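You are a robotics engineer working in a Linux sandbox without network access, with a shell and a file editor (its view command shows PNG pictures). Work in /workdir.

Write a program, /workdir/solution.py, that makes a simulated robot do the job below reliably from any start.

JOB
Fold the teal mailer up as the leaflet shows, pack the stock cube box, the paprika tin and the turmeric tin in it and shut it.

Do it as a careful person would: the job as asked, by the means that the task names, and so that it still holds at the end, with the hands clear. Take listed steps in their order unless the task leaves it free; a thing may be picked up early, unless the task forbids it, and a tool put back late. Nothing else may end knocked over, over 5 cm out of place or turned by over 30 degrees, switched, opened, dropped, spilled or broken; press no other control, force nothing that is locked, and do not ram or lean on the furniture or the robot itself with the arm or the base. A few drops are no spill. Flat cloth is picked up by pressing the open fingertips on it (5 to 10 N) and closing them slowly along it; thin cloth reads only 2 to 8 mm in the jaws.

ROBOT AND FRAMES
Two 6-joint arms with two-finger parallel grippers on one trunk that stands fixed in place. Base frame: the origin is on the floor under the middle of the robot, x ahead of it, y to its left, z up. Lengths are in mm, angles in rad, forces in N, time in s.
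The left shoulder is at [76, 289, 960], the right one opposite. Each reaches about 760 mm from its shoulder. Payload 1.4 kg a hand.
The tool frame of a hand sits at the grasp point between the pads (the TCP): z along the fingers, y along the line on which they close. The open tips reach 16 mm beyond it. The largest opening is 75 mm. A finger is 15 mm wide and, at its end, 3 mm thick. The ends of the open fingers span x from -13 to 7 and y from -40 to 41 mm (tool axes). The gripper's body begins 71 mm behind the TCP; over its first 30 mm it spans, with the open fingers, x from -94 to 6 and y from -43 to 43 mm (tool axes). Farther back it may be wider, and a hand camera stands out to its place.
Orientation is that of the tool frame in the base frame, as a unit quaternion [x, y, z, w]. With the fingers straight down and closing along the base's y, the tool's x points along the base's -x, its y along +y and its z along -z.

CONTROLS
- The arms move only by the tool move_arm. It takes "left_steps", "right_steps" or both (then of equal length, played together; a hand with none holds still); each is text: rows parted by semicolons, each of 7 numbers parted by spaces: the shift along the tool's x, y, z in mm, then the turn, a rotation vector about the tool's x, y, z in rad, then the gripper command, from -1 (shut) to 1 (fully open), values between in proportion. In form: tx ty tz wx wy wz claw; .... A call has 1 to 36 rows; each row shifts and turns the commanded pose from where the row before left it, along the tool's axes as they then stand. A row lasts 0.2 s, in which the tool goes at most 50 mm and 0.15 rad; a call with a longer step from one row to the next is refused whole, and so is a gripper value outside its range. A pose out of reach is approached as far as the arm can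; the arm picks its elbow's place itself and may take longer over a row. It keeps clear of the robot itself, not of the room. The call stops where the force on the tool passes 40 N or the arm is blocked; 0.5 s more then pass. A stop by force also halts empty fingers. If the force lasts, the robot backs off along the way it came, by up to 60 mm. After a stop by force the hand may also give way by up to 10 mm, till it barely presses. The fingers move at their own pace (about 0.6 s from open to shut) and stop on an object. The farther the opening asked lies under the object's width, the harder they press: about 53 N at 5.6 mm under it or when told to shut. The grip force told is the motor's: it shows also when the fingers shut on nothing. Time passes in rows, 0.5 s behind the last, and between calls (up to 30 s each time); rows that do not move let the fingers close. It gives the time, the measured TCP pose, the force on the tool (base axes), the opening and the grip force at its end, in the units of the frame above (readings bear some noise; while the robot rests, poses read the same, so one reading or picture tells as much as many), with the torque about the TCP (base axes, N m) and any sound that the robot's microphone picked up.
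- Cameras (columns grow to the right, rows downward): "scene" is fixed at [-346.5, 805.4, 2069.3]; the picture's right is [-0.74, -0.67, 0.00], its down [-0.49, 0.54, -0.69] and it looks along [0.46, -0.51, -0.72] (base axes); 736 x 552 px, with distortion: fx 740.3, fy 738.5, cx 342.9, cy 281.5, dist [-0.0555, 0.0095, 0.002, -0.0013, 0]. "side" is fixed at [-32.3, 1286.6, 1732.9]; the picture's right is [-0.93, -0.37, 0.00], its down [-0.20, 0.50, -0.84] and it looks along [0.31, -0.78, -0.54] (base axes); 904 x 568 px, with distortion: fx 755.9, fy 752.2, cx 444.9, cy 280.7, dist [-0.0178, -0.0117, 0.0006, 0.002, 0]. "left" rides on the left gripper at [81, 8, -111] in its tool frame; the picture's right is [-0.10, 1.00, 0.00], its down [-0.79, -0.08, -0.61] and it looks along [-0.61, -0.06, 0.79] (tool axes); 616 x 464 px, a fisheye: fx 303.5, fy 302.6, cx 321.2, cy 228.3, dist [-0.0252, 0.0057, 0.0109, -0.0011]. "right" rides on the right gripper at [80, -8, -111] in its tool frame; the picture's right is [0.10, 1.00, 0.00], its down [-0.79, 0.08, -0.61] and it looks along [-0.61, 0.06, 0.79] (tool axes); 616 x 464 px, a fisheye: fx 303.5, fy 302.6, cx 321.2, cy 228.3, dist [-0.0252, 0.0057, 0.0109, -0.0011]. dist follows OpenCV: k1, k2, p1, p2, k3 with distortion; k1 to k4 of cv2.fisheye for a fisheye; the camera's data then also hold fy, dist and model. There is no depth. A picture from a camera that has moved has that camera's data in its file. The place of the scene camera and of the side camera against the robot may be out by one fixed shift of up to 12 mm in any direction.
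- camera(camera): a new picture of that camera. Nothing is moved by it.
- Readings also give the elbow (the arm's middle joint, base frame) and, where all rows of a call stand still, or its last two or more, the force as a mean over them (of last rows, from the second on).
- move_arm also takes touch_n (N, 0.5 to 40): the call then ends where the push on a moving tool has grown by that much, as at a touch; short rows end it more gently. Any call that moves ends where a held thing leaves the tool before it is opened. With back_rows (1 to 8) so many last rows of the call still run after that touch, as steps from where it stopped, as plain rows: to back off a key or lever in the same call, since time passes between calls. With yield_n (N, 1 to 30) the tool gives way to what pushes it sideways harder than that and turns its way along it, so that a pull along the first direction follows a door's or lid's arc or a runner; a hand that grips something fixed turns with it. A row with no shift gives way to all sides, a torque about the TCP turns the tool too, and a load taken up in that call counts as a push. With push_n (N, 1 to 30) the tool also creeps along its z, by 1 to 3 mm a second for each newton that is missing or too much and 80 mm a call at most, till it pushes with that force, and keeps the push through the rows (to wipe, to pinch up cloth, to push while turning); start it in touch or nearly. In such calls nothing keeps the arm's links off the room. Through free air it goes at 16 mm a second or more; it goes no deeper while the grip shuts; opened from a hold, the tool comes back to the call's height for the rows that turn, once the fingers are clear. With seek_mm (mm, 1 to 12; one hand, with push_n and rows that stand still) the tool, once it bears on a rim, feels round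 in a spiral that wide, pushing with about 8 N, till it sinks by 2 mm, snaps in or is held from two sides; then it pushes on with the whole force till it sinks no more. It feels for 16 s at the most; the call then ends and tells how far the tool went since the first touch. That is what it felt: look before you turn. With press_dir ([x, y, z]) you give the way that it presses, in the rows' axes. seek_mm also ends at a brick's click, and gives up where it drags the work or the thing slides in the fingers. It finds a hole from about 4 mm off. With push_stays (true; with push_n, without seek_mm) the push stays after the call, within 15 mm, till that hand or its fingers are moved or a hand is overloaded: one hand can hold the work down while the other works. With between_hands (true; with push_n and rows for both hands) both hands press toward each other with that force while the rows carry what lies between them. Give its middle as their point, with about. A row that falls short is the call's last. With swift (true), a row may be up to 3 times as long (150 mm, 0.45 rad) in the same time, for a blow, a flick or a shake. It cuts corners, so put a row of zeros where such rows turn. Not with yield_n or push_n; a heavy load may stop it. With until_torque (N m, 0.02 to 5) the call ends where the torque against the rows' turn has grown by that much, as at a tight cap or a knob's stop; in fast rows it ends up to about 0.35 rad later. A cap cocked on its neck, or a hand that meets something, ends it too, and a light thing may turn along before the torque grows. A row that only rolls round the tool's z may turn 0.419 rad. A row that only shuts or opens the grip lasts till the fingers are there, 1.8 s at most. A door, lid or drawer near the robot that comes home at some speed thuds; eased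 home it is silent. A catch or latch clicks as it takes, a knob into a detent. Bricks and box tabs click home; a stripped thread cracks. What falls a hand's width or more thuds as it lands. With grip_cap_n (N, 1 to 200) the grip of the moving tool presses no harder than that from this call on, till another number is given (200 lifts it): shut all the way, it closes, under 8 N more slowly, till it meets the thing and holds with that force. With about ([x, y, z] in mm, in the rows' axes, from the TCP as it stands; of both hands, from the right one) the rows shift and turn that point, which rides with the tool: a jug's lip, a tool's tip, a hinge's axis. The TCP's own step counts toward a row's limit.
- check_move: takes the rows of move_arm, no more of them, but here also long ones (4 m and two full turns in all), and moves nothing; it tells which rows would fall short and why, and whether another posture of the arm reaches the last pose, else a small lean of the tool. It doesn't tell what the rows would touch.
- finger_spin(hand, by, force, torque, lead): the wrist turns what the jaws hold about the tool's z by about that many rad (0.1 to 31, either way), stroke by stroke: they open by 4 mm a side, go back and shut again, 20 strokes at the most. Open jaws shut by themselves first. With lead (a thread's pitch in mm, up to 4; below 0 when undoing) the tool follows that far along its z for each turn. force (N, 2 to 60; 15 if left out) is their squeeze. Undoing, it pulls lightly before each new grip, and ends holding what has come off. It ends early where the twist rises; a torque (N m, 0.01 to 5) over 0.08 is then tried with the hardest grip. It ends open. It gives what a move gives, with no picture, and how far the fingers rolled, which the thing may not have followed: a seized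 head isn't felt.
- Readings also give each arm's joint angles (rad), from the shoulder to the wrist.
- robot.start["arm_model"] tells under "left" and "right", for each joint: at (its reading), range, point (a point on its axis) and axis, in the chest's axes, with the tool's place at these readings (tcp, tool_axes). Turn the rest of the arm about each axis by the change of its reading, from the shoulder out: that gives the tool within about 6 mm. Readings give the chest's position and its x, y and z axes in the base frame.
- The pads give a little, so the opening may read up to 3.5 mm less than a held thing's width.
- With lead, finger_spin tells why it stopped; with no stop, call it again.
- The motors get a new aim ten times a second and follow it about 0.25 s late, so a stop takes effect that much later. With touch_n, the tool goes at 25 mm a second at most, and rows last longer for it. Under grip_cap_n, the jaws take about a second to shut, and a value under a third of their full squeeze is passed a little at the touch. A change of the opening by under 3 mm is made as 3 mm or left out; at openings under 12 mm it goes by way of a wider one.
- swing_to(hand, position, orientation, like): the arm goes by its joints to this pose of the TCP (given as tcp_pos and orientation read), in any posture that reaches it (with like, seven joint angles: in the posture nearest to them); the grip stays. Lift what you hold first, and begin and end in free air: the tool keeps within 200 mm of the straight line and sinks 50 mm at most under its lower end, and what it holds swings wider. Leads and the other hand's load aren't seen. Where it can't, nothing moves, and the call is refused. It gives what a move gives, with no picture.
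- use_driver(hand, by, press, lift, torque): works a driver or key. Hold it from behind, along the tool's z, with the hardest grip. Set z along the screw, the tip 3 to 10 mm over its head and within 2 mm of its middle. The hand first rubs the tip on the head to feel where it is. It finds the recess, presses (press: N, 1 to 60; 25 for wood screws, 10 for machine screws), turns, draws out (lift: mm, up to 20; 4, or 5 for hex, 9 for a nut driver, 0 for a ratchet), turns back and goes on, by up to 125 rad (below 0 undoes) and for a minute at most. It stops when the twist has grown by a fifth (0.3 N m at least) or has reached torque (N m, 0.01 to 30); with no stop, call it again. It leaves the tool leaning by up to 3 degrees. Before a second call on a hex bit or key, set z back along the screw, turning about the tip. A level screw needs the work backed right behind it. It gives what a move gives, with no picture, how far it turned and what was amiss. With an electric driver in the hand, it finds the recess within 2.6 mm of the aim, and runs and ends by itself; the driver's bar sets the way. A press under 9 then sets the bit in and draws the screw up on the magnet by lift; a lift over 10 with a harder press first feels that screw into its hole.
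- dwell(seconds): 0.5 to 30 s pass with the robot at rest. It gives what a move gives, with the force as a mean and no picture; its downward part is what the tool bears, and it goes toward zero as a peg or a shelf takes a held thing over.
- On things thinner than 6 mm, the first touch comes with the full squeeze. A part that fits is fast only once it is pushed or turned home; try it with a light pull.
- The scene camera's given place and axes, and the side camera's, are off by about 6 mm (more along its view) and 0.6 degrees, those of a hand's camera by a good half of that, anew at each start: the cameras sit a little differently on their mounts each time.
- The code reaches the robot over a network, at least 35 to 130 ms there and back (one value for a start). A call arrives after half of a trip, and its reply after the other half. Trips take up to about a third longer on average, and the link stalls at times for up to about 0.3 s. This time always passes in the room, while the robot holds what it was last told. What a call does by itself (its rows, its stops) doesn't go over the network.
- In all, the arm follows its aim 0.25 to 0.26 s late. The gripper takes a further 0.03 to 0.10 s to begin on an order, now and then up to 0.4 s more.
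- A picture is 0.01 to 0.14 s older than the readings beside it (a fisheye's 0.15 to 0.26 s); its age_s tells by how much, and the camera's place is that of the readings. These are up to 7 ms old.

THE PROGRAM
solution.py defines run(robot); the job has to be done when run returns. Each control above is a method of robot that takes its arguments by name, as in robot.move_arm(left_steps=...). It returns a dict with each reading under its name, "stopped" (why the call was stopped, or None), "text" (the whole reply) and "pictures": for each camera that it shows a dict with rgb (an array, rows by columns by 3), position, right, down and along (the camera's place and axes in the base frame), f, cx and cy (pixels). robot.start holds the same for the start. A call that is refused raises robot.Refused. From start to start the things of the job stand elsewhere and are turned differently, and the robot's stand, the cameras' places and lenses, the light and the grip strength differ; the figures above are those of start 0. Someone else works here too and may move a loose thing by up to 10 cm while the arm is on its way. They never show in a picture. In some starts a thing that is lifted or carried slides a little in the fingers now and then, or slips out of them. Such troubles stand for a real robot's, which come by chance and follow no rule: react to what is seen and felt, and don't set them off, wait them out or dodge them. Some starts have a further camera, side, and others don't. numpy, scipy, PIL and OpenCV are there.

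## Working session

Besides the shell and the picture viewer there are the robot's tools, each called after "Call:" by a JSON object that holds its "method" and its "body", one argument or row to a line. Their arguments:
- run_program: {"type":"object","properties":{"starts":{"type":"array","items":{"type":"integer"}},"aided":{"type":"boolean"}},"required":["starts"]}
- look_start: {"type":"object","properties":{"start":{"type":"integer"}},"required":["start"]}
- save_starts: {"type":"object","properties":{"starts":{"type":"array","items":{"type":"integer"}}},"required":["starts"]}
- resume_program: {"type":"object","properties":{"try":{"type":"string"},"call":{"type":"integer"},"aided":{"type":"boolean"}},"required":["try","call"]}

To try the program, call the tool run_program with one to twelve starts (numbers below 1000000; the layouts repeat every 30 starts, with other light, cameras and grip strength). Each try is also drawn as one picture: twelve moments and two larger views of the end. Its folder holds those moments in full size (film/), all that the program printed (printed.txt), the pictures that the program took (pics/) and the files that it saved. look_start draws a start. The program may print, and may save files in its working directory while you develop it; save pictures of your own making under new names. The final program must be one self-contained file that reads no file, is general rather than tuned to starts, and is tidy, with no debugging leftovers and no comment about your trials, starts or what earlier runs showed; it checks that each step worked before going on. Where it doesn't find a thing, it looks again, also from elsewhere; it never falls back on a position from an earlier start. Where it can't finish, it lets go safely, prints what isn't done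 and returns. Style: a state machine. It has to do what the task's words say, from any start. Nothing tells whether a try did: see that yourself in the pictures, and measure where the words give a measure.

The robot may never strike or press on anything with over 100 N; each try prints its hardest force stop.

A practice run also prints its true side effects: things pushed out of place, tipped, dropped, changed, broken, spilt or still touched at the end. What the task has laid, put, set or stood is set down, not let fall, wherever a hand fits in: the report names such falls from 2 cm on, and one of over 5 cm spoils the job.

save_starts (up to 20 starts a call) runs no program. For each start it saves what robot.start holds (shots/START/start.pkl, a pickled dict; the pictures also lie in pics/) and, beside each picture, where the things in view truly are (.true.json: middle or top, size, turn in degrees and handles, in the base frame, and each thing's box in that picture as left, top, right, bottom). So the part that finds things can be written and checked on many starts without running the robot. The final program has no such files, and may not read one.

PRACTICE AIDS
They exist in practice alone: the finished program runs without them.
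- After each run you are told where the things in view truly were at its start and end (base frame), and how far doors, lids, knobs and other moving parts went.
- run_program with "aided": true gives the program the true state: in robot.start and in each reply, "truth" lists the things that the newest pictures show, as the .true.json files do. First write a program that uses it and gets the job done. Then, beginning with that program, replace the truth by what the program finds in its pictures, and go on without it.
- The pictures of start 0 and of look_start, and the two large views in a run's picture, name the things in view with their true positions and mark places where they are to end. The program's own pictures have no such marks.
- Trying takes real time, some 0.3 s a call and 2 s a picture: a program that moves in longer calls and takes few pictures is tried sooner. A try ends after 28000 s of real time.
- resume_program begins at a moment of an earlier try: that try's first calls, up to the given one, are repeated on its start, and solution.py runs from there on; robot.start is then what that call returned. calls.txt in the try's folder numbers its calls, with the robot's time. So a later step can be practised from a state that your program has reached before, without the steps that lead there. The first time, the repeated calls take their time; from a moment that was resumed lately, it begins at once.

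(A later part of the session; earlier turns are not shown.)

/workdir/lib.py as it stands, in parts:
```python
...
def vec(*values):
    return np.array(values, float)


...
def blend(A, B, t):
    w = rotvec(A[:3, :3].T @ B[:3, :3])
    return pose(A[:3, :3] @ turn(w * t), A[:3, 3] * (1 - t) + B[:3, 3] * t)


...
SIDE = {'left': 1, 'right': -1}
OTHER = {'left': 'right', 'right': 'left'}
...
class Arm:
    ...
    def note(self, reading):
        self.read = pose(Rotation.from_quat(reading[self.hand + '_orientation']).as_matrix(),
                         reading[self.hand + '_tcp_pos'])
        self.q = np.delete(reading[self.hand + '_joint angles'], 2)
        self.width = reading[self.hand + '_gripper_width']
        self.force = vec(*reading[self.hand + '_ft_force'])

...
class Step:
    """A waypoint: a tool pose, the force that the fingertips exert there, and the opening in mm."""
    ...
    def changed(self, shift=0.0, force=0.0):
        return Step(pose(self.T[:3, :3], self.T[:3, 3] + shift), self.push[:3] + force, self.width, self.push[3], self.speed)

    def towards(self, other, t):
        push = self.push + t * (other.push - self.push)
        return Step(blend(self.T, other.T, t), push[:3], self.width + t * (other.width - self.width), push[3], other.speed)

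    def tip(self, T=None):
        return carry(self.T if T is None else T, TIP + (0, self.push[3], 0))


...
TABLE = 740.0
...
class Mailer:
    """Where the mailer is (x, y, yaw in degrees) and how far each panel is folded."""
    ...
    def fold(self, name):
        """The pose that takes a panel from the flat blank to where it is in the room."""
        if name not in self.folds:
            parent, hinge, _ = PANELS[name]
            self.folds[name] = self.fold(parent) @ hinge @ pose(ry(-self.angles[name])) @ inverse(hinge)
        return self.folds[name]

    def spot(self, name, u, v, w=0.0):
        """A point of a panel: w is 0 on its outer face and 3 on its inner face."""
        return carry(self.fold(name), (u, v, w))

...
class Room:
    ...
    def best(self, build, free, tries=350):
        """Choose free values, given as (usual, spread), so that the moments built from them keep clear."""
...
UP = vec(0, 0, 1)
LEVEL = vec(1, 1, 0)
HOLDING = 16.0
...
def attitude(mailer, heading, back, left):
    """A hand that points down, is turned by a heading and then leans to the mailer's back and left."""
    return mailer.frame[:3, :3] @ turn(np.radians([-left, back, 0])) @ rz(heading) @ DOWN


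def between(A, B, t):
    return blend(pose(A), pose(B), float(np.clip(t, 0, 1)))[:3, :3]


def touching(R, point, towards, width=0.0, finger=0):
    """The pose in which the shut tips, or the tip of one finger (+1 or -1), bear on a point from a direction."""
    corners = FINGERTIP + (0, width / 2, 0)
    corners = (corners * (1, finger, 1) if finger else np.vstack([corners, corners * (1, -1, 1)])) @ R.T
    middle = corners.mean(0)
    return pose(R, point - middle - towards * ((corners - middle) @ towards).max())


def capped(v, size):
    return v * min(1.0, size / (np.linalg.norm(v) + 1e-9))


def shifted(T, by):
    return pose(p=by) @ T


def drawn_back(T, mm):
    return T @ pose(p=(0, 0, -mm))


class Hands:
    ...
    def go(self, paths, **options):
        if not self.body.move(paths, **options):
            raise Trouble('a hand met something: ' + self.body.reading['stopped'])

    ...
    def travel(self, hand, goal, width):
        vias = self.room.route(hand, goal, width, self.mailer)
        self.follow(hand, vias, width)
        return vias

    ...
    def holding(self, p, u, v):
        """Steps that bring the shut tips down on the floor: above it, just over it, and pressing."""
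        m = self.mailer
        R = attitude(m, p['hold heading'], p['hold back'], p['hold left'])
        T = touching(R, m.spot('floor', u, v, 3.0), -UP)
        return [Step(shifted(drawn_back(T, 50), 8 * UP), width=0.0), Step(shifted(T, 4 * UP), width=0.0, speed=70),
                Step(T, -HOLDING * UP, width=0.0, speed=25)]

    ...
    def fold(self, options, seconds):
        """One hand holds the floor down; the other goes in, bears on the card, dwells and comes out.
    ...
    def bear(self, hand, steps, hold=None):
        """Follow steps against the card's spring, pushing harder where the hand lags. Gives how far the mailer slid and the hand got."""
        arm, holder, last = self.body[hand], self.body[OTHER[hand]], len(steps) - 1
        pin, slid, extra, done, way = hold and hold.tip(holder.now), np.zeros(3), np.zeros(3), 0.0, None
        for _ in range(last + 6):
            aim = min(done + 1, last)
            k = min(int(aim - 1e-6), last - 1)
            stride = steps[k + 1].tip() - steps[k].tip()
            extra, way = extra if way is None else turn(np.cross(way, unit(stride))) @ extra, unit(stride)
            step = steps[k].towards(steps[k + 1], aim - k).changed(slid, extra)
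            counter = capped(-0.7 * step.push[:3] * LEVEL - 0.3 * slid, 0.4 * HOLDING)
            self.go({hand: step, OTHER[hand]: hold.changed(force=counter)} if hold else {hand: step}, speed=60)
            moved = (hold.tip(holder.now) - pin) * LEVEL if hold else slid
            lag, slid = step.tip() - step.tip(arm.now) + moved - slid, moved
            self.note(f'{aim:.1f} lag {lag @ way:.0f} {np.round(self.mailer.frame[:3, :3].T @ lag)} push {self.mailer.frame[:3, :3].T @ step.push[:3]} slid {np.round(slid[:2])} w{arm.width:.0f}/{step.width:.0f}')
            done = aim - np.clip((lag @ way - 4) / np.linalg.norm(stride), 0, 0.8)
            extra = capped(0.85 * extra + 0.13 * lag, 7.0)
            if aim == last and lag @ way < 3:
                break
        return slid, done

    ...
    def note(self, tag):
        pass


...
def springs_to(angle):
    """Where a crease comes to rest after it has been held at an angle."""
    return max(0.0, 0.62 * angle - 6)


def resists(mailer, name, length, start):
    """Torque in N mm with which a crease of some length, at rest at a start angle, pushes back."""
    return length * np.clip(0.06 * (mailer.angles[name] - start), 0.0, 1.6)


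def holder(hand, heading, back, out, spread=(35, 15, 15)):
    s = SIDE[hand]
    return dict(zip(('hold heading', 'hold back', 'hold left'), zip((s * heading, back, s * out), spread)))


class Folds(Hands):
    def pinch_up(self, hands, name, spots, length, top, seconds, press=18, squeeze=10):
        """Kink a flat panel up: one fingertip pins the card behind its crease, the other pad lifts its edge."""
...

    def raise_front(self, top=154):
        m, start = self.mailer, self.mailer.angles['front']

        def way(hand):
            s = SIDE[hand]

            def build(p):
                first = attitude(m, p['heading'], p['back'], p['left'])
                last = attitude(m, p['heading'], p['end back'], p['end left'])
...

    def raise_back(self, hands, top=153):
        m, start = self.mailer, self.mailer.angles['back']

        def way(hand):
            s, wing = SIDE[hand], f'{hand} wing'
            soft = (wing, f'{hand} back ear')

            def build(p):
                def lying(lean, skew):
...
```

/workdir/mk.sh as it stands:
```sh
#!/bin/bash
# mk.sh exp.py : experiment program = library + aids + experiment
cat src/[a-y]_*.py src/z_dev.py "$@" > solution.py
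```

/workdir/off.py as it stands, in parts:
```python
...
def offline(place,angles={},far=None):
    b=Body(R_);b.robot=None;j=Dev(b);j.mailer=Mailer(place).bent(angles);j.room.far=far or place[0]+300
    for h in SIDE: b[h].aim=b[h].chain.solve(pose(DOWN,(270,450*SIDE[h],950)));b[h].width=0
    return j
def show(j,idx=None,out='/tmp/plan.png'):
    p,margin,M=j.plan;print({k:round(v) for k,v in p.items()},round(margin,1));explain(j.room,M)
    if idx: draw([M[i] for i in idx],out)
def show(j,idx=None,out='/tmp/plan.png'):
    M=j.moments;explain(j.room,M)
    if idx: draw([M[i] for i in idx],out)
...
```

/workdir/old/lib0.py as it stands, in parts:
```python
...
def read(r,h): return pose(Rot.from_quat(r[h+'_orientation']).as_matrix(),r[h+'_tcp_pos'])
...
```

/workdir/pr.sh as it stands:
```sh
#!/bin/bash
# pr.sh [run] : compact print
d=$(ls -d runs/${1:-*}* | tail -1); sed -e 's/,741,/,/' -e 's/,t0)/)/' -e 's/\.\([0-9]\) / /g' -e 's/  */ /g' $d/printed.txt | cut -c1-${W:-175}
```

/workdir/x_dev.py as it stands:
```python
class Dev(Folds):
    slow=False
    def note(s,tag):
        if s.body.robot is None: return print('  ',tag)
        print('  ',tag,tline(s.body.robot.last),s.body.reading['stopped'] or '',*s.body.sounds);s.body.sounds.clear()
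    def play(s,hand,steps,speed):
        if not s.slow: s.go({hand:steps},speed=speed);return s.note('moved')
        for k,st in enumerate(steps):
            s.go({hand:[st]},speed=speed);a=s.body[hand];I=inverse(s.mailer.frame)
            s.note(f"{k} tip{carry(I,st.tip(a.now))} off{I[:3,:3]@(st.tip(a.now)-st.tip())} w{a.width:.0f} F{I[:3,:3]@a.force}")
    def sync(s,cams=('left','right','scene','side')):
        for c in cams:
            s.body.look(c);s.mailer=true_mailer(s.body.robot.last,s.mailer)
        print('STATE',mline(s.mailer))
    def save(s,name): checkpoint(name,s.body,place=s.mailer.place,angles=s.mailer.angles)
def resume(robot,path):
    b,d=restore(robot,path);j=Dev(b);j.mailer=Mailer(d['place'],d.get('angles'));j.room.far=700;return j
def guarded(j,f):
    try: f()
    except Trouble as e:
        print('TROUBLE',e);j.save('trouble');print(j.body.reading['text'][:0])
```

View /workdir/start0/pics/000_side.png

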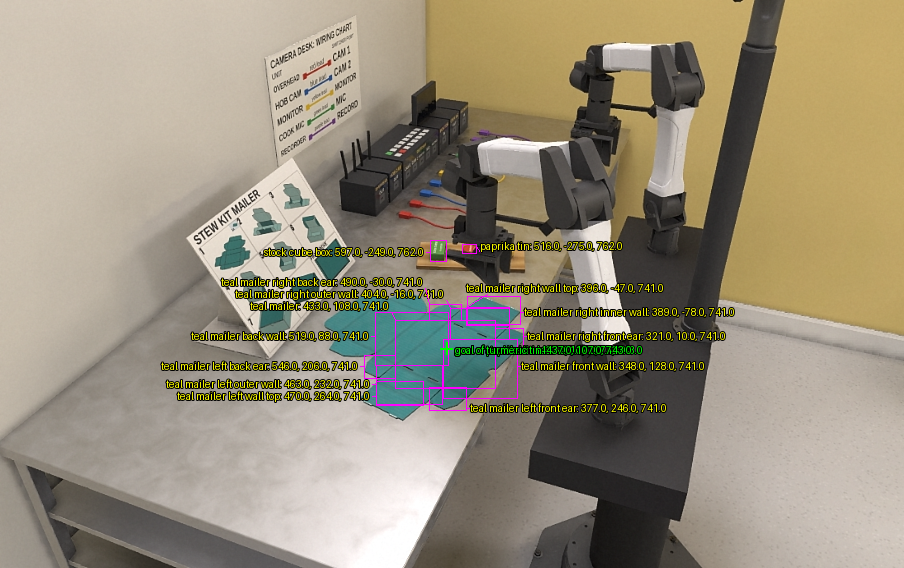

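```bash
cd /workdir && python - <<'E'
import re
s=open('src/h_folds.py').read()
a=s.index("    def raise_front(");b=s.index("    def raise_back(")
new='''    def drag(self, goal, press=12):
        """Slide the mailer to another place with the shut tips of both hands on its floor."""
        m, way = self.mailer, goal - self.mailer.place
        count = int(max(np.linalg.norm(way[:2]) / 30, abs(way[2]) / 10)) + 2
        stops = [Mailer(m.place + way * t, m.angles) for t in np.linspace(0, 1, count)]

        def steps(p, stop, force=0.0):
            return {hand: Step(touching(attitude(stops[count // 2], s * p[hand + ' heading'], p[hand + ' back'], s * p[hand + ' out']),
                                        stop.spot('floor', p[hand + ' u'], s * p[hand + ' v'], 3.0), -UP), force - press * UP, 0.0)
                    for hand, s in SIDE.items()}
        free = {f'{hand} {name}': value for hand in SIDE for name, value in
                (('heading', (-60, 35)), ('back', (-8, 12)), ('out', (20, 12)), ('u', (-5, 15)), ('v', (68, 7)))}
        p, margin = self.room.best(lambda p: [(stop, steps(p, stop)) for stop in (m, stops[count // 2], stops[-1])], free)
        self.note(f'plan drag {margin:.1f} ' + ' '.join(f'{k}={v:.0f}' for k, v in p.items()))
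        if self.body.robot is None:
            return
        path = [steps(p, stop) for stop in stops]
        for hand, step in path[0].items():
            self.travel(hand, shifted(drawn_back(step.T, 40), 8 * UP), 0.0)
        self.go({hand: [Step(shifted(step.T, 4 * UP), speed=70), Step(step.T, step.push[:3], speed=25)] for hand, step in path[0].items()})
        arms = self.body.arms
        start = {hand: path[0][hand].tip(arms[hand].now) for hand in SIDE}
        pull = {hand: 0.25 * press * capped(path[-1][hand].tip() - path[0][hand].tip(), 10) / 10 for hand in SIDE}
        self.go({hand: [steps[hand].changed(force=pull[hand]) for steps in path] for hand in SIDE}, speed=60)
        for _ in range(3):
            lag = {hand: (path[-1][hand].tip() - path[0][hand].tip() + start[hand] - path[-1][hand].tip(arms[hand].now)) * LEVEL for hand in SIDE}
            self.note(f'lag {lag}')
            if max(map(np.linalg.norm, lag.values())) < 8:
                break
            pull = {hand: capped(pull[hand] + 0.2 * lag[hand], 0.55 * press) for hand in SIDE}
            self.go({hand: path[-1][hand].changed(force=pull[hand]) for hand in SIDE}, speed=30)
        ends = {hand: shifted(path[-1][hand].T, -lag[hand]) for hand in SIDE}
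        self.go({hand: [Step(T, -press * UP), Step(shifted(T, 5 * UP)), Step(shifted(drawn_back(T, 40), 8 * UP))] for hand, T in ends.items()})
        self.mailer = stops[-1]

    def lift_front(self, top=100):
        """Get a fingertip under the kinked front wall and bring it up; the floor is held close to the crease."""
        m, start = self.mailer, self.mailer.angles['front']

        def way(hand):
            s = SIDE[hand]

            def build(p):
                R, v, inward, bearing = attitude(m, p['heading'], p['back'], p['left']), p['v'], [], []
                finger = int(np.sign(R[:, 1] @ m.way(-1, 0, 0)))
                edge = m.spot('front', -117, v)
                sunk = min(edge[2] - TABLE, 16)
                foot = touching(R, edge + m.way(np.tan(np.radians(-p['back'])) * (sunk - 2), 0, 0), m.way(1, 0, 0), 75, finger)
                foot[2, 3] = touching(R, edge - sunk * UP, -UP, 75, finger)[2, 3]
                for by, push, speed in (((-30, 0, 40), (0, 0, 0), None), ((-14, 0, 6), (0, 0, 0), None),
                                        ((-9, 0, 0), (0, 0, -3), 10), ((1, 0, 0), (7, 0, -2), 10)):
                    inward.append((m, Step(shifted(foot, m.way(*by)), m.way(*push), 75, 37 * finger, speed)))
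                for angle in np.linspace(start + 10, top, int((top - start) / 13) + 1):
                    bent, deep = m.bent({'front': angle}), np.interp(angle, (25, 50), (0, 1))
                    T = blend(shifted(foot, bent.spot('front', -117, v) - edge),
                              touching(R, bent.spot('front', -59 - 46, v), bent.inward('front'), 75, finger), deep)
                    push = resists(bent, 'front', 190, start) / (58 - 12 * deep) * bent.inward('front')
                    bearing.append((bent, Step(T, push + m.way(6 * (1 - deep), 0, 0), 75, 37 * finger)))
                rest = m.bent({'front': springs_to(top) - 5})
                clear = touching(R, rest.spot('front', -59 - 48, v, -6), rest.inward('front'), 75, finger)
                outward = [(rest, Step(shifted(clear, m.way(*by)), width=75)) for by in ((0, 0, 0), (-18, 0, 10), (-25, 10 * s, 50))]
                return self.holding(p, p['hold u'], v - s * p['apart']), inward, bearing, [], outward
            return hand, build, {'heading': (-90 * s, 3), 'back': (-42, 4), 'left': (0, 3), 'v': (35 * s, 12), 'hold u': (-32, 5),
                                 'apart': (70, 12), **holder(OTHER[hand], -88, 5, 35, (15, 8, 12))}
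        self.fold([way('left'), way('right')], 1)

    def press_front(self, top=147):
        """Bend the raised front wall far over, so that it stays upright."""
        m, start = self.mailer, self.mailer.angles['front']

        def way(hand):
            s = SIDE[hand]

            def build(p):
                first = attitude(m, p['heading'], p['back'], p['left'])
                last = attitude(m, p['heading'], p['end back'], p['end left'])

                def placed(angle, off=0.0):
                    bent = m.bent({'front': angle})
                    T = touching(between(first, last, (angle - 55) / 60), bent.spot('front', -59 - 46, p['v'], -off), bent.inward('front'))
                    return bent, Step(T, (off == 0) * resists(bent, 'front', 190, start - 5) / 46 * bent.inward('front'), 0.0)
                near, rest = placed(start, 12)[1], springs_to(top)
                inward = [(m, Step(shifted(drawn_back(near.T, 30), 25 * UP), width=0.0)), (m, near)]
                bearing = [placed(angle) for angle in np.linspace(start, top, int((top - start) / 15) + 2)]
                outward = [(bent, step.changed(force=-0.7 * step.push[:3])) for bent, step in bearing[-2::-1] if bent.angles['front'] > rest]
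                bent, clear = placed(rest, 14)
                outward += [(bent, clear), (bent, Step(shifted(clear.T, m.way(-12, 10 * s, 40)), width=0.0))]
                return self.holding(p, p['hold u'], p['v'] - s * p['apart']), inward, bearing, [], outward
            return hand, build, {'heading': (-60 * s, 30), 'back': (-48, 5), 'left': (20 * s, 15), 'end back': (-35, 10),
                                 'end left': (30 * s, 12), 'v': (20 * s, 15), 'hold u': (10, 4), 'apart': (55, 15),
                                 **holder(OTHER[hand], -88, -10, 38, (15, 8, 12))}
        self.fold([way('left'), way('right')], 8)

'''
s=s[:a]+new+s[b:]
open('src/h_folds.py','w').write(s)
s=open('src/g_hands.py').read()
s=s.replace("capped(-0.7 * step.push[:3] * LEVEL - 0.3 * slid, 0.4 * HOLDING)","capped(-0.5 * step.push[:3] * LEVEL - 0.15 * slid, 0.3 * HOLDING)")
open('src/g_hands.py','w').write(s)
E
cat src/[a-y]_*.py > lib.py; cat > /tmp/t.py <<'E'
exec(open('off.py').read())
A={'back':86,'left wing':26,'left back ear':-10,'right back ear':-10}
j=offline((376,92,-11),A,700);j.drag(vec(440,80,0))
for x in (376,410,440):
  j=offline((x,80,0),{},700);j.pinch_up(['left','right'],'front',[(-59,35),(-59,-35)],58,30,5)
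  j=offline((x,80,0),A,700);j.pinch_up(['left','right'],'front',[(-59,35),(-59,-35)],58,30,5)
for x in (410,440,470):
  j=offline((x,80,0),{**A,'front':5},700);j.lift_front();show(j)
  j=offline((x,80,0),{**A,'front':50},700);j.press_front();show(j)
E
time python /tmp/t.py
```

```text
   plan drag 10.8 left heading=-64 left back=-20 left out=31 left u=6 left v=70 right heading=-69 right back=-19 right out=19 right u=-10 right v=64
   pinch front left ((-59, 35), -1, 0) 7.0
   pinch front left ((-59, 35), -1, -20) 2.3
   pinch front left ((-59, 35), -1, 0) 7.0
   pinch front left ((-59, 35), -1, -20) 0.9
   pinch front left ((-59, 35), -1, 0) 7.0
   pinch front left ((-59, 35), -1, -20) -1.9
   plan left 3.7 heading=-89 back=-41 left=2 v=23 hold u=-26 apart=87 hold heading=71 hold back=4 hold left=-43
   10 r:card=8
   11 r:card=4 arms=7
   plan left 4.4 heading=-88 back=-42 left=19 end back=-44 end left=36 v=13 hold u=16 apart=61 hold heading=92 hold back=-10 hold left=-28
   6 r:card=5
   7 r:card=5
   8 r:card=6
   9 r:card=4
   10 r:card=6
   11 r:card=5
   12 r:card=5
   plan left 3.2 heading=-90 back=-45 left=1 v=29 hold u=-25 apart=85 hold heading=73 hold back=3 hold left=-44
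   7 l:card=8
   10 r:card=6
   11 r:card=3 arms=4
   plan left 4.8 heading=-59 back=-46 left=15 end back=-33 end left=42 v=22 hold u=13 apart=68 hold heading=100 hold back=-7 hold left=-28
   0 l:trunk=8
   2 l:card=8
   6 r:card=5
   7 r:card=5
   9 r:card=5
   11 r:card=5
   12 r:card=5
   plan right 5.2 heading=89 back=-44 left=-3 v=-14 hold u=-24 apart=88 hold heading=-80 hold back=5 hold left=44
   0 l:card=6
   1 l:card=7
   2 l:card=7
   3 l:card=7
   4 l:card=7
   5 l:card=7
   6 l:card=7
   7 l:card=7
   8 l:card=7
   9 l:card=7
   10 l:card=6
   11 l:card=5
   12 l:card=7
   13 l:card=7
   14 l:card=6
   plan left 4.8 heading=-66 back=-48 left=21 end back=-38 end left=41 v=19 hold u=15 apart=61 hold heading=100 hold back=-8 hold left=-28
   6 r:card=5
   7 r:card=5
   9 l:table=7 r:card=5
   11 r:card=5
   12 r:card=5
real	1m19.127s
user	1m19.080s
sys	0m0.104s
```

```bash
cd /workdir && cat > e.py <<'E'
def run(robot):
    j=resume(robot,'035_start11/ck_wing.pkl');j.sync(['side'])
    def f():
        for k in range(2):
            h=j.pinch_up(['left'],'front',[(-59,35)],58,22,6);j.rest(h);j.sync(['side','left','right'])
            if j.mailer.angles['front']>6: break
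        j.raise_back(['left']);j.sync(['side','left','right']);j.save('back')
        j.drag(vec(440,85,0));j.sync();j.save('moved')
        for k in range(2):
            j.lift_front();j.sync();j.save(f'lift{k}')
            if j.mailer.angles['front']>40: break
        j.press_front();j.rest('left');j.rest('right');j.sync();j.save('front')
    guarded(j,f)
E
./mk.sh x_dev.py e.py
```

```text
(no output)
```

Call:
{"method": "resume_program", "body": {
  "try": "035_start11",
  "call": 52,
  "aided": true
}}

```text
start 11: the program ran to its end; ended at 186 s after 61 calls; force stops 1, the hardest at 40 N; side effects: kit box is still touched; picture: runs/049_start11/film.png
truly, at the start (base frame, mm): teal mailer middle [364.0, 84.0, 741.0], turned -96.0 degrees; stock cube box middle [683.0, -249.0, 762.0], turned -71.0 degrees; teal mailer inside top [368.0, 84.0, 743.0], turned -96.0 degrees; paprika tin middle [603.0, -277.0, 762.0], turned -71.0 degrees; turmeric tin middle [523.0, -305.0, 762.0], turned -71.0 degrees; teal mailer front wall middle [277.0, 93.0, 741.0], turned to 0.0 degrees (shut 90.0, open 0.0); teal mailer right front ear middle [265.0, -27.0, 741.0], turned to -0.0 degrees (shut 90.0, open 0.0); teal mailer right outer wall middle [351.0, -43.0, 741.0], turned to -0.0 degrees (shut 90.0, open 0.0); teal mailer right wall top middle [347.0, -75.0, 741.0], turned to 0.0 degrees (shut 90.0, open 0.0); teal mailer right inner wall middle [344.0, -107.0, 741.0], turned to 0.0 degrees (shut 90.0, open 0.0); teal mailer left front ear middle [290.0, 214.0, 741.0], turned to -0.0 degrees (shut 90.0, open 0.0); teal mailer back wall middle [452.0, 75.0, 741.0], turned to -0.0 degrees (shut 90.0, open 0.0); teal mailer right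 back ear middle [437.0, -45.0, 741.0], turned to 0.0 degrees (shut 90.0, open 0.0); teal mailer left outer wall middle [377.0, 211.0, 741.0], turned to -0.0 degrees (shut 90.0, open 0.0); teal mailer left wall top middle [381.0, 243.0, 741.0], turned to 0.0 degrees (shut 90.0, open 0.0); teal mailer left back ear middle [463.0, 195.0, 741.0], turned to 0.0 degrees (shut 90.0, open 0.0)
truly, at the end (base frame, mm): teal mailer middle [379.0, 92.0, 741.0], turned -100.0 degrees; stock cube box middle [683.0, -249.0, 762.0], turned -71.0 degrees; teal mailer inside top [383.0, 91.0, 743.0], turned -100.0 degrees; paprika tin middle [603.0, -277.0, 762.0], turned -71.0 degrees; turmeric tin middle [523.0, -305.0, 762.0], turned -71.0 degrees; teal mailer right outer wall middle [356.0, -34.0, 742.0], turned to 0.4 degrees (shut 90.0, open 0.0); teal mailer left outer wall middle [401.0, 217.0, 742.0], turned to 0.4 degrees (shut 90.0, open 0.0); teal mailer left back ear middle [464.0, 199.0, 769.0], turned to -5.5 degrees (shut 90.0, open 0.0); teal mailer right wall top middle [350.0, -65.0, 742.0], turned to -0.1 degrees (shut 90.0, open 0.0); teal mailer right front ear middle [272.0, -12.0, 744.0], turned to -0.0 degrees (shut 90.0, open 0.0); teal mailer left wall top middle [407.0, 249.0, 742.0], turned to -0.0 degrees (shut 90.0, open 0.0); teal mailer right back ear middle [421.0, -39.0, 769.0], turned to -5.5 degrees (shut 90.0, open 0.0); teal mailer back wall middle [440.0, 81.0, 770.0], turned to 83.1 degrees (shut 90.0, open 0.0); teal mailer left front ear middle [315.0, 226.0, 744.0], turned to 0.0 degrees (shut 90.0, open 0.0); teal mailer front wall middle [292.0, 108.0, 744.0], turned to 4.8 degrees (shut 90.0, open 0.0); teal mailer right inner wall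 middle [344.0, -97.0, 742.0], turned to -0.0 degrees (shut 90.0, open 0.0)
truly, parts that move: teal mailer front wall turns from 90 (shut) to 0 (open) degrees: 0 at the start, 0 to 4.8 on the way, 4.8 at the end; teal mailer right front ear turns from 90 (shut) to 0 (open) degrees: -0 at the start, -0 to -0 on the way, -0 at the end; teal mailer right outer wall turns from 90 (shut) to 0 (open) degrees: -0 at the start, -0 to 0.6 on the way, 0.4 at the end; teal mailer right wall top turns from 90 (shut) to 0 (open) degrees: 0 at the start, -0.1 to 0 on the way, -0.1 at the end; teal mailer right inner wall turns from 90 (shut) to 0 (open) degrees: 0 at the start, 0 to 0 on the way, -0 at the end; teal mailer left front ear turns from 90 (shut) to 0 (open) degrees: -0 at the start, -0 to -0 on the way, 0 at the end; teal mailer back wall turns from 90 (shut) to 0 (open) degrees: -0 at the start, -0.1 to 144 on the way, 83.1 at the end; teal mailer right back ear turns from 90 (shut) to 0 (open) degrees: 0 at the start, -5.5 to 0.1 on the way, -5.5 at the end
4.9 lid=6.5 wL=39.3 
   5.9 lag 5 [-6. -8. -2.] push [-3.3 -2.8  3. ] slid [ 2. -1.] w0/0 M(366,97,741,-9,t0) F=4.8 B=50.3 lid=6.6 wL=37.6 
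   6.9 lag 7 [-7. -6. -6.] push [-4.7 -3.9  1.2] slid [ 2. -2.] w0/0 M(365,94,741,-11,t0) F=4.8 B=66.8 lid=6.4 wL=33.3 
   7.8 lag -2 [ 2.  0. -1.] push [-5.7 -2.5 -1.4] slid [ 2. -2.] w0/0 M(365,94,741,-11,t0) F=4.8 B=87.1 lid=5.4 wL=25.5 
   8.8 lag -9 [8. 7. 5.] push [-5.5 -1.5 -2.7] slid [ 2. -2.] w0/0 M(365,94,741,-11,t0) F=4.8 B=105.8 lid=3.2 wL=25.3 
   9.8 lag -7 [7. 7. 4.] push [-4.4 -0.4 -3. ] slid [ 2. -2.] w0/0 M(365,94,741,-11,t0) F=4.8 B=118.2 wL=25.3 
   10.8 lag -9 [10.  4.  2.] push [-3.6  0.6 -3.6] slid [ 3. -2.] w0/0 M(365,94,741,-11,t0) F=4.8 B=131.8 wL=25.3 
   11.0 lag -6 [8. 2. 1.] push [-2.4  1.1 -3.4] slid [ 2. -2.] w0/0 M(365,94,741,-11,t0) F=4.8 B=131.9 wL=25.3 
   let go M(365,94,741,-11,t0) F=4.8 B=134.0 lid=-4.4 wL=25.3 
   1.0 lag -2 [ 5.  0. -2.] push [-1.   0.  -8.5] slid [0. 0.] w0/0 M(366,94,741,-11,t0) F=4.8 B=138.4 eLB=-3.3 wL=25.3 
   2.0 lag 5 [ 0.  1. -7.] push [ -0.4   0.  -10.2] slid [0. 0.] w0/0 M(366,94,741,-11,t0) F=4.8 B=140.8 eLB=-7.3 wL=25.3 
   2.0 lag 4 [ 1.  1. -6.] push [ -0.5   0.2 -11. ] slid [0. 0.] w0/0 M(366,94,741,-11,t0) F=4.8 B=141.7 eLB=-10.7 wL=25.3 
   2.0 lag 3 [ 2.  1. -5.] push [ -0.4   0.3 -11.7] slid [0. 0.] w0/0 M(366,94,741,-11,t0) F=4.8 B=142.7 eLB=-13.2 wL=25.3 
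   held M(366,94,741,-11,t0) F=4.8 B=144.0 eLB=-17.7 wL=25.3 
   1.0 lag 6 [8. 1. 0.] push [-0.3  0.  -2.6] slid [0. 0.] w0/0 M(366,94,741,-11,t0) F=4.8 B=141.2 eLB=-14.8 wL=25.3 
   1.8 lag 4 [ 7.  1. -2.] push [ 0.7  0.1 -2.3] slid [0. 0.] w0/0 M(366,94,741,-10,t0) F=4.8 B=130.9 eLB=-5.5 wL=25.3 
   2.0 lag 4 [ 7.  1. -2.] push [ 1.4  0.2 -2.5] slid [0. 0.] w0/0 M(366,94,741,-10,t0) F=4.8 B=129.1 eLB=-5.5 wL=25.3 
   2.0 lag 3 [ 6.  1. -3.] push [ 2.   0.3 -2.8] slid [0. 0.] w0/0 M(366,94,741,-10,t0) F=4.8 B=127.9 eLB=-5.5 wL=25.3 
   back M(366,94,741,-10,t0) F=4.8 B=128.1 eLB=-5.5 wL=25.3 
STATE (365.6,94.6,-10.5) F=5 B=85 flap=-1 eLB=-6 eRB=-6 wL=25
CHECKPOINT back call 109
   plan drag 10.9 left heading=-64 left back=-20 left out=31 left u=6 left v=65 right heading=-69 right back=-18 right out=16 right u=-9 right v=67 M(366,94,741,-10,t0) F=4.8 B=84.6 eLB=-5.5 wL=25.3 
TROUBLE a hand met something: stopped in row 7 (left hand): the force on the tool passed its limit at 40 N (the readings are from after the stop); the commanded pose is now the measured one
CHECKPOINT trouble call 113
```

```bash
cd /workdir && W=150 ./pr.sh 049 | head -16; tail -5 runs/049_start11/calls.txt | cut -c1-900
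```

```text
STATE (375.5,96.3,-6.7) wL=18
 pinch front left ((-59, 35), -1, 0) 7 M(376,96,742,-7) 
 shut w64 F[ 0 -3 17. ] M(372,97,-6) 
 lifted w47 F[ 1 -1 14. ] M(370,97,-6) F=3 
 held w47 M(370,97,-6) F=3 
STATE (369.9,97.3,-6.4) F=4 wL=18
 pinch front left ((-59, 35), -1, 0) 7 M(370,97,742,-6) F=3 
 shut w64 F[ 0 -2 17.7] M(367,98,-6) F=4 
 lifted w50 F[ 0 -0 12.5] M(366,98,742,-6) F=4 
 held w46 M(365,98,-6) F=4 
STATE (365.1,98.1,-6.2) F=5 wL=18
 plan left 6 low lean=53 lean=70 skew=-16 roll=-0 end lean=45 end skew=15 hold u=4 apart=25 hold heading=96 hold back=-44 hold left=-13 M(365,98,742,-
 moved M(365,98,-6) F=4 wL=17 
 1 lag 3 [ 4. -3. 2.] push [ 0. -2. 0.] slid [ 1. -1.] w0/0 M(365,98,-7) F=4 wL=37 
 2 lag -2 [0. 2. 1.] push [ 0 -3 0.2] slid [ 1. -0.] w0/0 M(365,97,-8) F=4 wL=53 
 3 lag 4 [2. 1. 5.] push [ 0 -1 1.9] slid [1. 0.] w0/0 M(366,97,-9) F=4 B=7 lid=2 wL=46 
109 175.6 s camera
110 179.9 s move_arm
111 182.0 s move_arm
112 184.2 s move_arm
113 186.0 s move_arm
```

View /workdir/runs/049_start11/film.png

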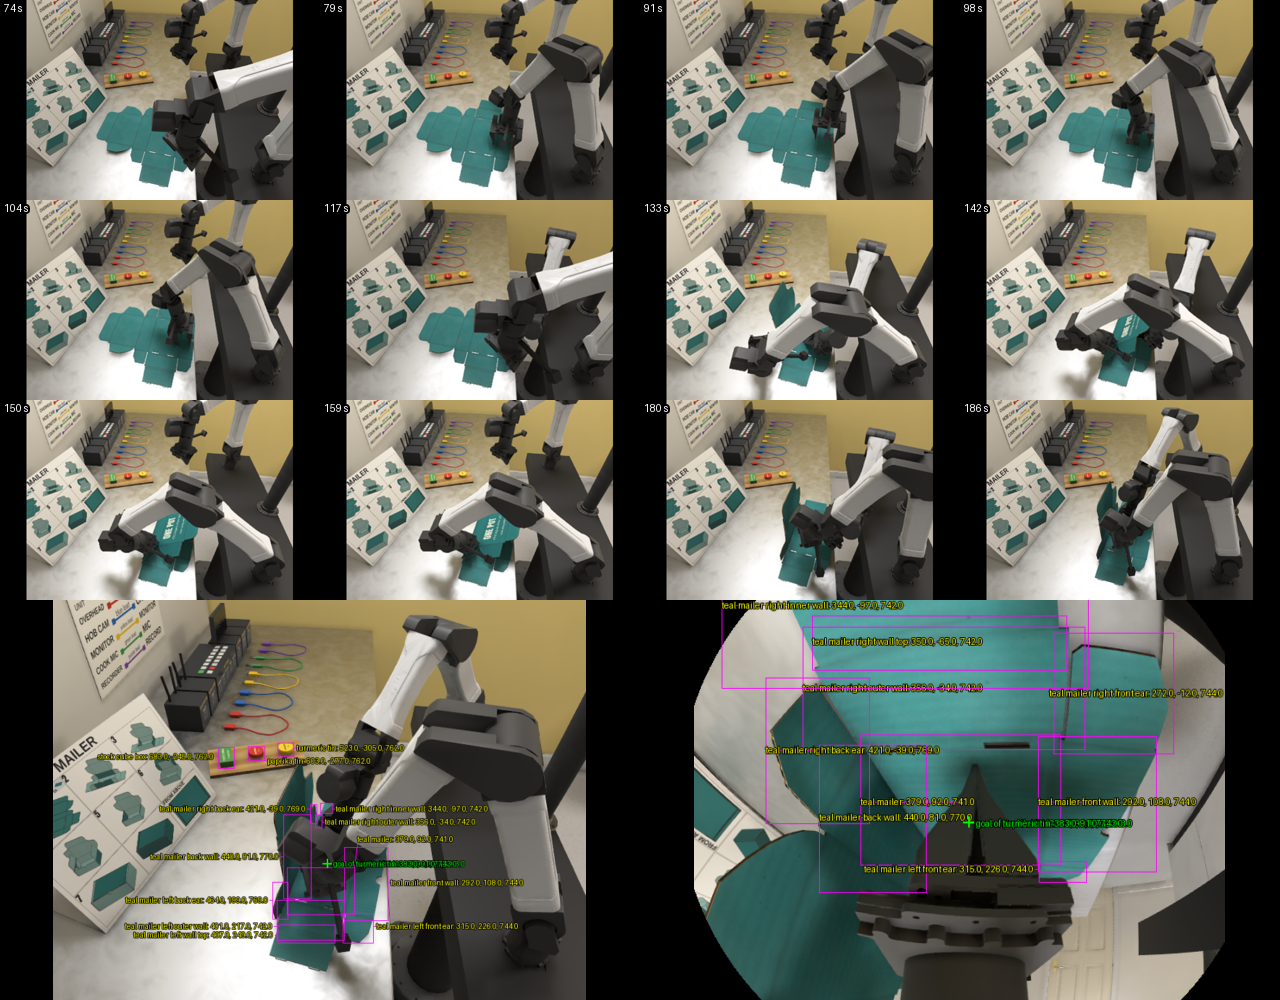

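```bash
cd /workdir && python - <<'E'
s=open('src/h_folds.py').read()
s=s.replace("""        self.go({hand: [steps[hand].changed(force=pull[hand]) for steps in path] for hand in SIDE}, speed=60)
""","""        for k in range(4 * len(path) - 3):
            step = {hand: path[min(k // 4, len(path) - 2)][hand].towards(path[min(k // 4, len(path) - 2) + 1][hand], k / 4 - min(k // 4, len(path) - 2)) for hand in SIDE}
            self.go({hand: step[hand].changed(force=pull[hand]) for hand in SIDE}, speed=30)
            self.note(' '.join(f'{step[h].tip(arms[h].now) - step[h].tip()} F{arms[h].force}' for h in SIDE))
""")
open('src/h_folds.py','w').write(s)
E
cat > e.py <<'E'
def run(robot):
    j=resume(robot,'049_start11/ck_back.pkl')
    def f():
        j.drag(vec(440,85,0));j.sync();j.save('moved')
    guarded(j,f)
E
./mk.sh x_dev.py e.py
```

```text
(no output)
```

Call:
{"method": "resume_program", "body": {
  "try": "049_start11",
  "call": 109,
  "aided": true
}}

```text
start 11: the program ran to its end; ended at 189 s after 8 calls; force stops 1, the hardest at 40 N; side effects: kit box is still touched; picture: runs/050_start11/film.png
truly, at the start (base frame, mm): teal mailer middle [364.0, 84.0, 741.0], turned -96.0 degrees; stock cube box middle [683.0, -249.0, 762.0], turned -71.0 degrees; teal mailer inside top [368.0, 84.0, 743.0], turned -96.0 degrees; paprika tin middle [603.0, -277.0, 762.0], turned -71.0 degrees; turmeric tin middle [523.0, -305.0, 762.0], turned -71.0 degrees; teal mailer front wall middle [277.0, 93.0, 741.0], turned to 0.0 degrees (shut 90.0, open 0.0); teal mailer right front ear middle [265.0, -27.0, 741.0], turned to -0.0 degrees (shut 90.0, open 0.0); teal mailer right outer wall middle [351.0, -43.0, 741.0], turned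 to -0.0 degrees (shut 90.0, open 0.0); teal mailer right wall top middle [347.0, -75.0, 741.0], turned to 0.0 degrees (shut 90.0, open 0.0); teal mailer right inner wall middle [344.0, -107.0, 741.0], turned to 0.0 degrees (shut 90.0, open 0.0); teal mailer left front ear middle [290.0, 214.0, 741.0], turned to -0.0 degrees (shut 90.0, open 0.0); teal mailer back wall middle [452.0, 75.0, 741.0], turned to -0.0 degrees (shut 90.0, open 0.0); teal mailer right back ear middle [437.0, -45.0, 741.0], turned to 0.0 degrees (shut 90.0, open 0.0); teal mailer left outer wall middle [377.0, 211.0, 741.0], turned to -0.0 degrees (shut 90.0, open 0.0); teal mailer left wall top middle [381.0, 243.0, 741.0], turned to 0.0 degrees (shut 90.0, open 0.0); teal mailer left back ear middle [463.0, 195.0, 741.0], turned to 0.0 degrees (shut 90.0, open 0.0)
truly, at the end (base frame, mm): teal mailer middle [368.0, 94.0, 741.0], turned -101.0 degrees; stock cube box middle [683.0, -249.0, 762.0], turned -71.0 degrees; teal mailer inside top [372.0, 93.0, 743.0], turned -101.0 degrees; paprika tin middle [603.0, -277.0, 762.0], turned -71.0 degrees; turmeric tin middle [523.0, -305.0, 762.0], turned -71.0 degrees; teal mailer right outer wall middle [344.0, -31.0, 742.0], turned to 0.1 degrees (shut 90.0, open 0.0); teal mailer left outer wall middle [391.0, 219.0, 742.0], turned to 0.8 degrees (shut 90.0, open 0.0); teal mailer left back ear middle [453.0, 201.0, 769.0], turned to -5.5 degrees (shut 90.0, open 0.0); teal mailer right wall top middle [339.0, -63.0, 742.0], turned to -0.0 degrees (shut 90.0, open 0.0); teal mailer right front ear middle [261.0, -9.0, 744.0], turned to -0.0 degrees (shut 90.0, open 0.0); teal mailer right back ear middle [409.0, -37.0, 769.0], turned to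 -5.5 degrees (shut 90.0, open 0.0); teal mailer left wall top middle [397.0, 251.0, 742.0], turned to -0.1 degrees (shut 90.0, open 0.0); teal mailer back wall middle [429.0, 83.0, 770.0], turned to 84.1 degrees (shut 90.0, open 0.0); teal mailer left front ear middle [305.0, 229.0, 744.0], turned to 0.0 degrees (shut 90.0, open 0.0); teal mailer front wall middle [282.0, 110.0, 744.0], turned to 5.2 degrees (shut 90.0, open 0.0); teal mailer right inner wall middle [333.0, -95.0, 742.0], turned to -0.0 degrees (shut 90.0, open 0.0)
truly, parts that move: teal mailer front wall turns from 90 (shut) to 0 (open) degrees: 0 at the start, 0 to 5.2 on the way, 5.2 at the end; teal mailer right front ear turns from 90 (shut) to 0 (open) degrees: -0 at the start, -0 to -0 on the way, -0 at the end; teal mailer right outer wall turns from 90 (shut) to 0 (open) degrees: -0 at the start, -0 to 0.6 on the way, 0.1 at the end; teal mailer right wall top turns from 90 (shut) to 0 (open) degrees: 0 at the start, 0 to 0 on the way, -0 at the end; teal mailer right inner wall turns from 90 (shut) to 0 (open) degrees: 0 at the start, 0 to 0 on the way, -0 at the end; teal mailer left front ear turns from 90 (shut) to 0 (open) degrees: -0 at the start, -0 to -0 on the way, 0 at the end; teal mailer back wall turns from 90 (shut) to 0 (open) degrees: -0 at the start, -0.1 to 144 on the way, 84.1 at the end; teal mailer right back ear turns from 90 (shut) to 0 (open) degrees: 0 at the start, -5.5 to 0.1 on the way, -5.5 at the end
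   plan drag 10.9 left heading=-64 left back=-20 left out=31 left u=6 left v=65 right heading=-69 right back=-18 right out=16 right u=-9 right v=67 M(366,94,741,-10,t0) F=4.8 B=84.6 eLB=-5.5 wL=25.3 
   [-4.3  1.4  0.3] F[-8.5  3.9 18.6] [-2.4 -2.9 -1.3] F[-4.9 -2.6 15.7] M(366,94,741,-11,t0) F=4.8 B=84.5 eLB=-5.5 eRB=-5.5 
   [-8.5  3.5 -0.3] F[-10.4   4.1  21.1] [-9.1 -1.9 -1.3] F[-7.9 -3.2 15.1] M(366,94,741,-11,t0) F=4.8 B=84.5 eLB=-5.5 eRB=-5.5 
   [-13.6   2.6  -0.2] F[-11.    3.3  22.2] [-16.3  -0.7  -1.7] F[-9.5 -2.4 16.5] M(366,94,741,-11,t0) F=4.8 B=84.5 eLB=-5.5 eRB=-5.5 
   [-18.9   3.2  -0.5] F[-11.9   6.   23.3] [-22.4   0.3  -1.6] F[-10.2  -3.1  18.1] M(366,94,741,-11,t0) F=4.8 B=84.5 eLB=-5.5 eRB=-5.5 
TROUBLE a hand met something: stopped in row 2 (left hand): the force on the tool passed its limit at 40 N (the readings are from after the stop); the commanded pose is now the measured one
CHECKPOINT trouble call 117
```

```bash
cd /workdir && ls old; grep -l "ck_drag\|'drag'" runs/*/solution.py | head -3; tail -32 runs/018_start11/solution.py | cut -c1-220; W=200 ./pr.sh 018 | head -30
```

```text
cam.py
e1.py
e10.py
e11.py
e12.py
e13.py
e14.py
e15.py
e2.py
e3.py
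e4.py
e5.py
e6.py
e7.py
e8.py
e9.py
fing.py
fit0.py
lib0.py
t1.py
t10.py
t11.py
t12.py
t2.py
t3.py
t4.py
t5.py
t6.py
t7.py
t8.py
t9.py
runs/018_start11/solution.py
runs/020_start11/solution.py
runs/021_start11/solution.py
    def P(rho,w,lift=0):
        R=frame(rho);corner=vec(6 if tilt>=0 else -5,-sgn*(w/2+(3 if rho>0 else 0)),16);mid=corner*(0 if tilt==0 else 1,1,1)
        return at(M,vec(*origin)-out*(a+(3 if rho>0 else 0))+up*(3+lift),R,mid)
    w0=min(75,L+a+7);r0=-np.degrees(3/w0)
    b.move({h:Step(P(r0,w0,45),width=w0)},speed=200,by_joints=True,grip_cap_n=200);b.look(h)
    b.move({h:[P(r0,w0,4),Step(P(r0,w0),(0,0,-N),offset=-sgn*w0*.4)]},speed=50);rep('down',h)
    S=Step(P(r0,L+a),(0,0,-N),width=0,offset=-sgn*w0*.4)
    b.move({h:[S]*6},grip_cap_n=F);print('w',b[h].width,b.reading[h+'_grasp_force']);rep('shut',h)
    for ths in((5,10,15),(22,30),(37,top)):
        path=[]
        for th in ths:
            dx,dy=L*cosd(th)+1.5*sind(th)+a,L*sind(th)-1.5*cosd(th)-1.5;w=np.hypot(dx,dy)
            path.append(Step(P(np.degrees(np.arctan2(dy,dx)),w),(0,0,-N),offset=-sgn*w/2))
        b.move({h:path},spin=.4);print('w',b[h].width,end=' ');rep(f'th{th}',h)
    b.robot.dwell(seconds=hold);rep('held',h);b.look('side')
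    T=b[h].meant;b.move({h:[Step(T,width=75)]*2+[Step(pose(p=(0,0,40))@T)]},grip_cap_n=200);rep('free',h)
def run(robot):
    b,d=restore(robot,'007_start11/ck_cal.pkl');pl=d['place'];M=frame_of(pl);rep=mk(b,M)
    R=tool(0,20);z=3-low(R)
    b.move({'left':Step(at(M,(0,0,40),R),width=70)},speed=200,by_joints=True)
    b.move({'left':[at(M,(0,0,z+3),R),Step(at(M,(0,0,z),R),(0,0,-8))]},speed=50);rep('press','left')
    pl2=pl+[25,20,6];M2=frame_of(pl2)
    b.move({'left':Step(at(M2,(0,0,z),R),(2,1.5,-8))},speed=40);rep('dragged','left')
    b.move({'left':[at(M2,(0,0,z),R),at(M2,(0,0,70),R)]},speed=60);rep('up','left')
    v=b.look('left');cam,w,n=camera_over_blank(v,inverse(M2)@v.pose);Ms=v.pose@inverse(cam);print(pl2,Ms[:3,3],np.degrees(rotvec(Ms[:3,:3])),n)
    m=truth(b.robot.last)['teal mailer'];pl=pl+vec(m['centre'][0]-364,m['centre'][1]-84,m['yaw']+96);M=frame_of(pl);rep=mk(b,M);print(pl)
    checkpoint('drag',b,place=pl)
    pinch_lift(b,'left',M,(187,87,0),(0,1,0),48,10,1,15,45,rep)
    pinch_lift(b,'left',M,(0,159.7,0),(0,1,0),58,10,1,0,45,rep)
    pinch_lift(b,'left',M,(-59,40,0),(-1,0,0),57,8,-1,0,45,rep)
    b.move({'left':PARK['left']},speed=200,by_joints=True);b.look('side')
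    checkpoint('lifted',b,place=pl)
press l tip [-4 -1 4. ] F [-1 0 11.3] M(364,84,-6) 
dragged l tip [15 20 4. ] F [-3 -1 8.5] M(376,95,-7) 
up l tip [22 22 69.8] F [-0 -0 -2.1] M(376,95,742,-7) 
[385 106 0.3] [373. 97 741.6] [-0 -0 -5.9] 198
[372 97 -6.7]
CHECKPOINT drag call 40
down l tip [188 114 -1.1] F [-6 -0 17.1] M(376,95,742,-7) wL=1 
w 55 9.8
shut l tip [188 111. -1.4] F [ 3 0 15.5] M(377,96,742,-6) wL=1 
w 54 th15 l tip [188 109 5.1] F [ 2 1 14.3] M(377,96,742,-6) wL=15 
w 44 th30 l tip [188 109. 10.1] F [ 6 -1 12.3] M(376,96,742,-6) wL=27 
Traceback (most recent call last):
 File "solution.py", line 571, in run
 pinch_lift(b,'left',M,(187,87,0),(0,1,0),48,10,1,15,45,rep)
 ~~~~~~~~~~^^^^^^^^^^^^^^^^^^^^^^^^^^^^^^^^^^^^^^^^^^^^^^^^^
 File "solution.py", line 557, in pinch_lift
 b.move({h:path},spin=.4);print('w',b[h].width,end=' ');rep(f'th{th}',h)
 ~~~~~~^^^^^^^^^^^^^^^^^^
 File "solution.py", line 417, in move
 raise Trouble(f'the {hand} hand cannot reach {np.round(goal.T[:3, 3])}')
<run_path>.Trouble: the left hand cannot reach [570. 168. 773.]
```

```bash
cd /workdir && sed -i 's/j.drag(vec(440,85,0))/j.drag(vec(440,85,0),5)/' e.py && ./mk.sh x_dev.py e.py
```

```text
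(no output)
```

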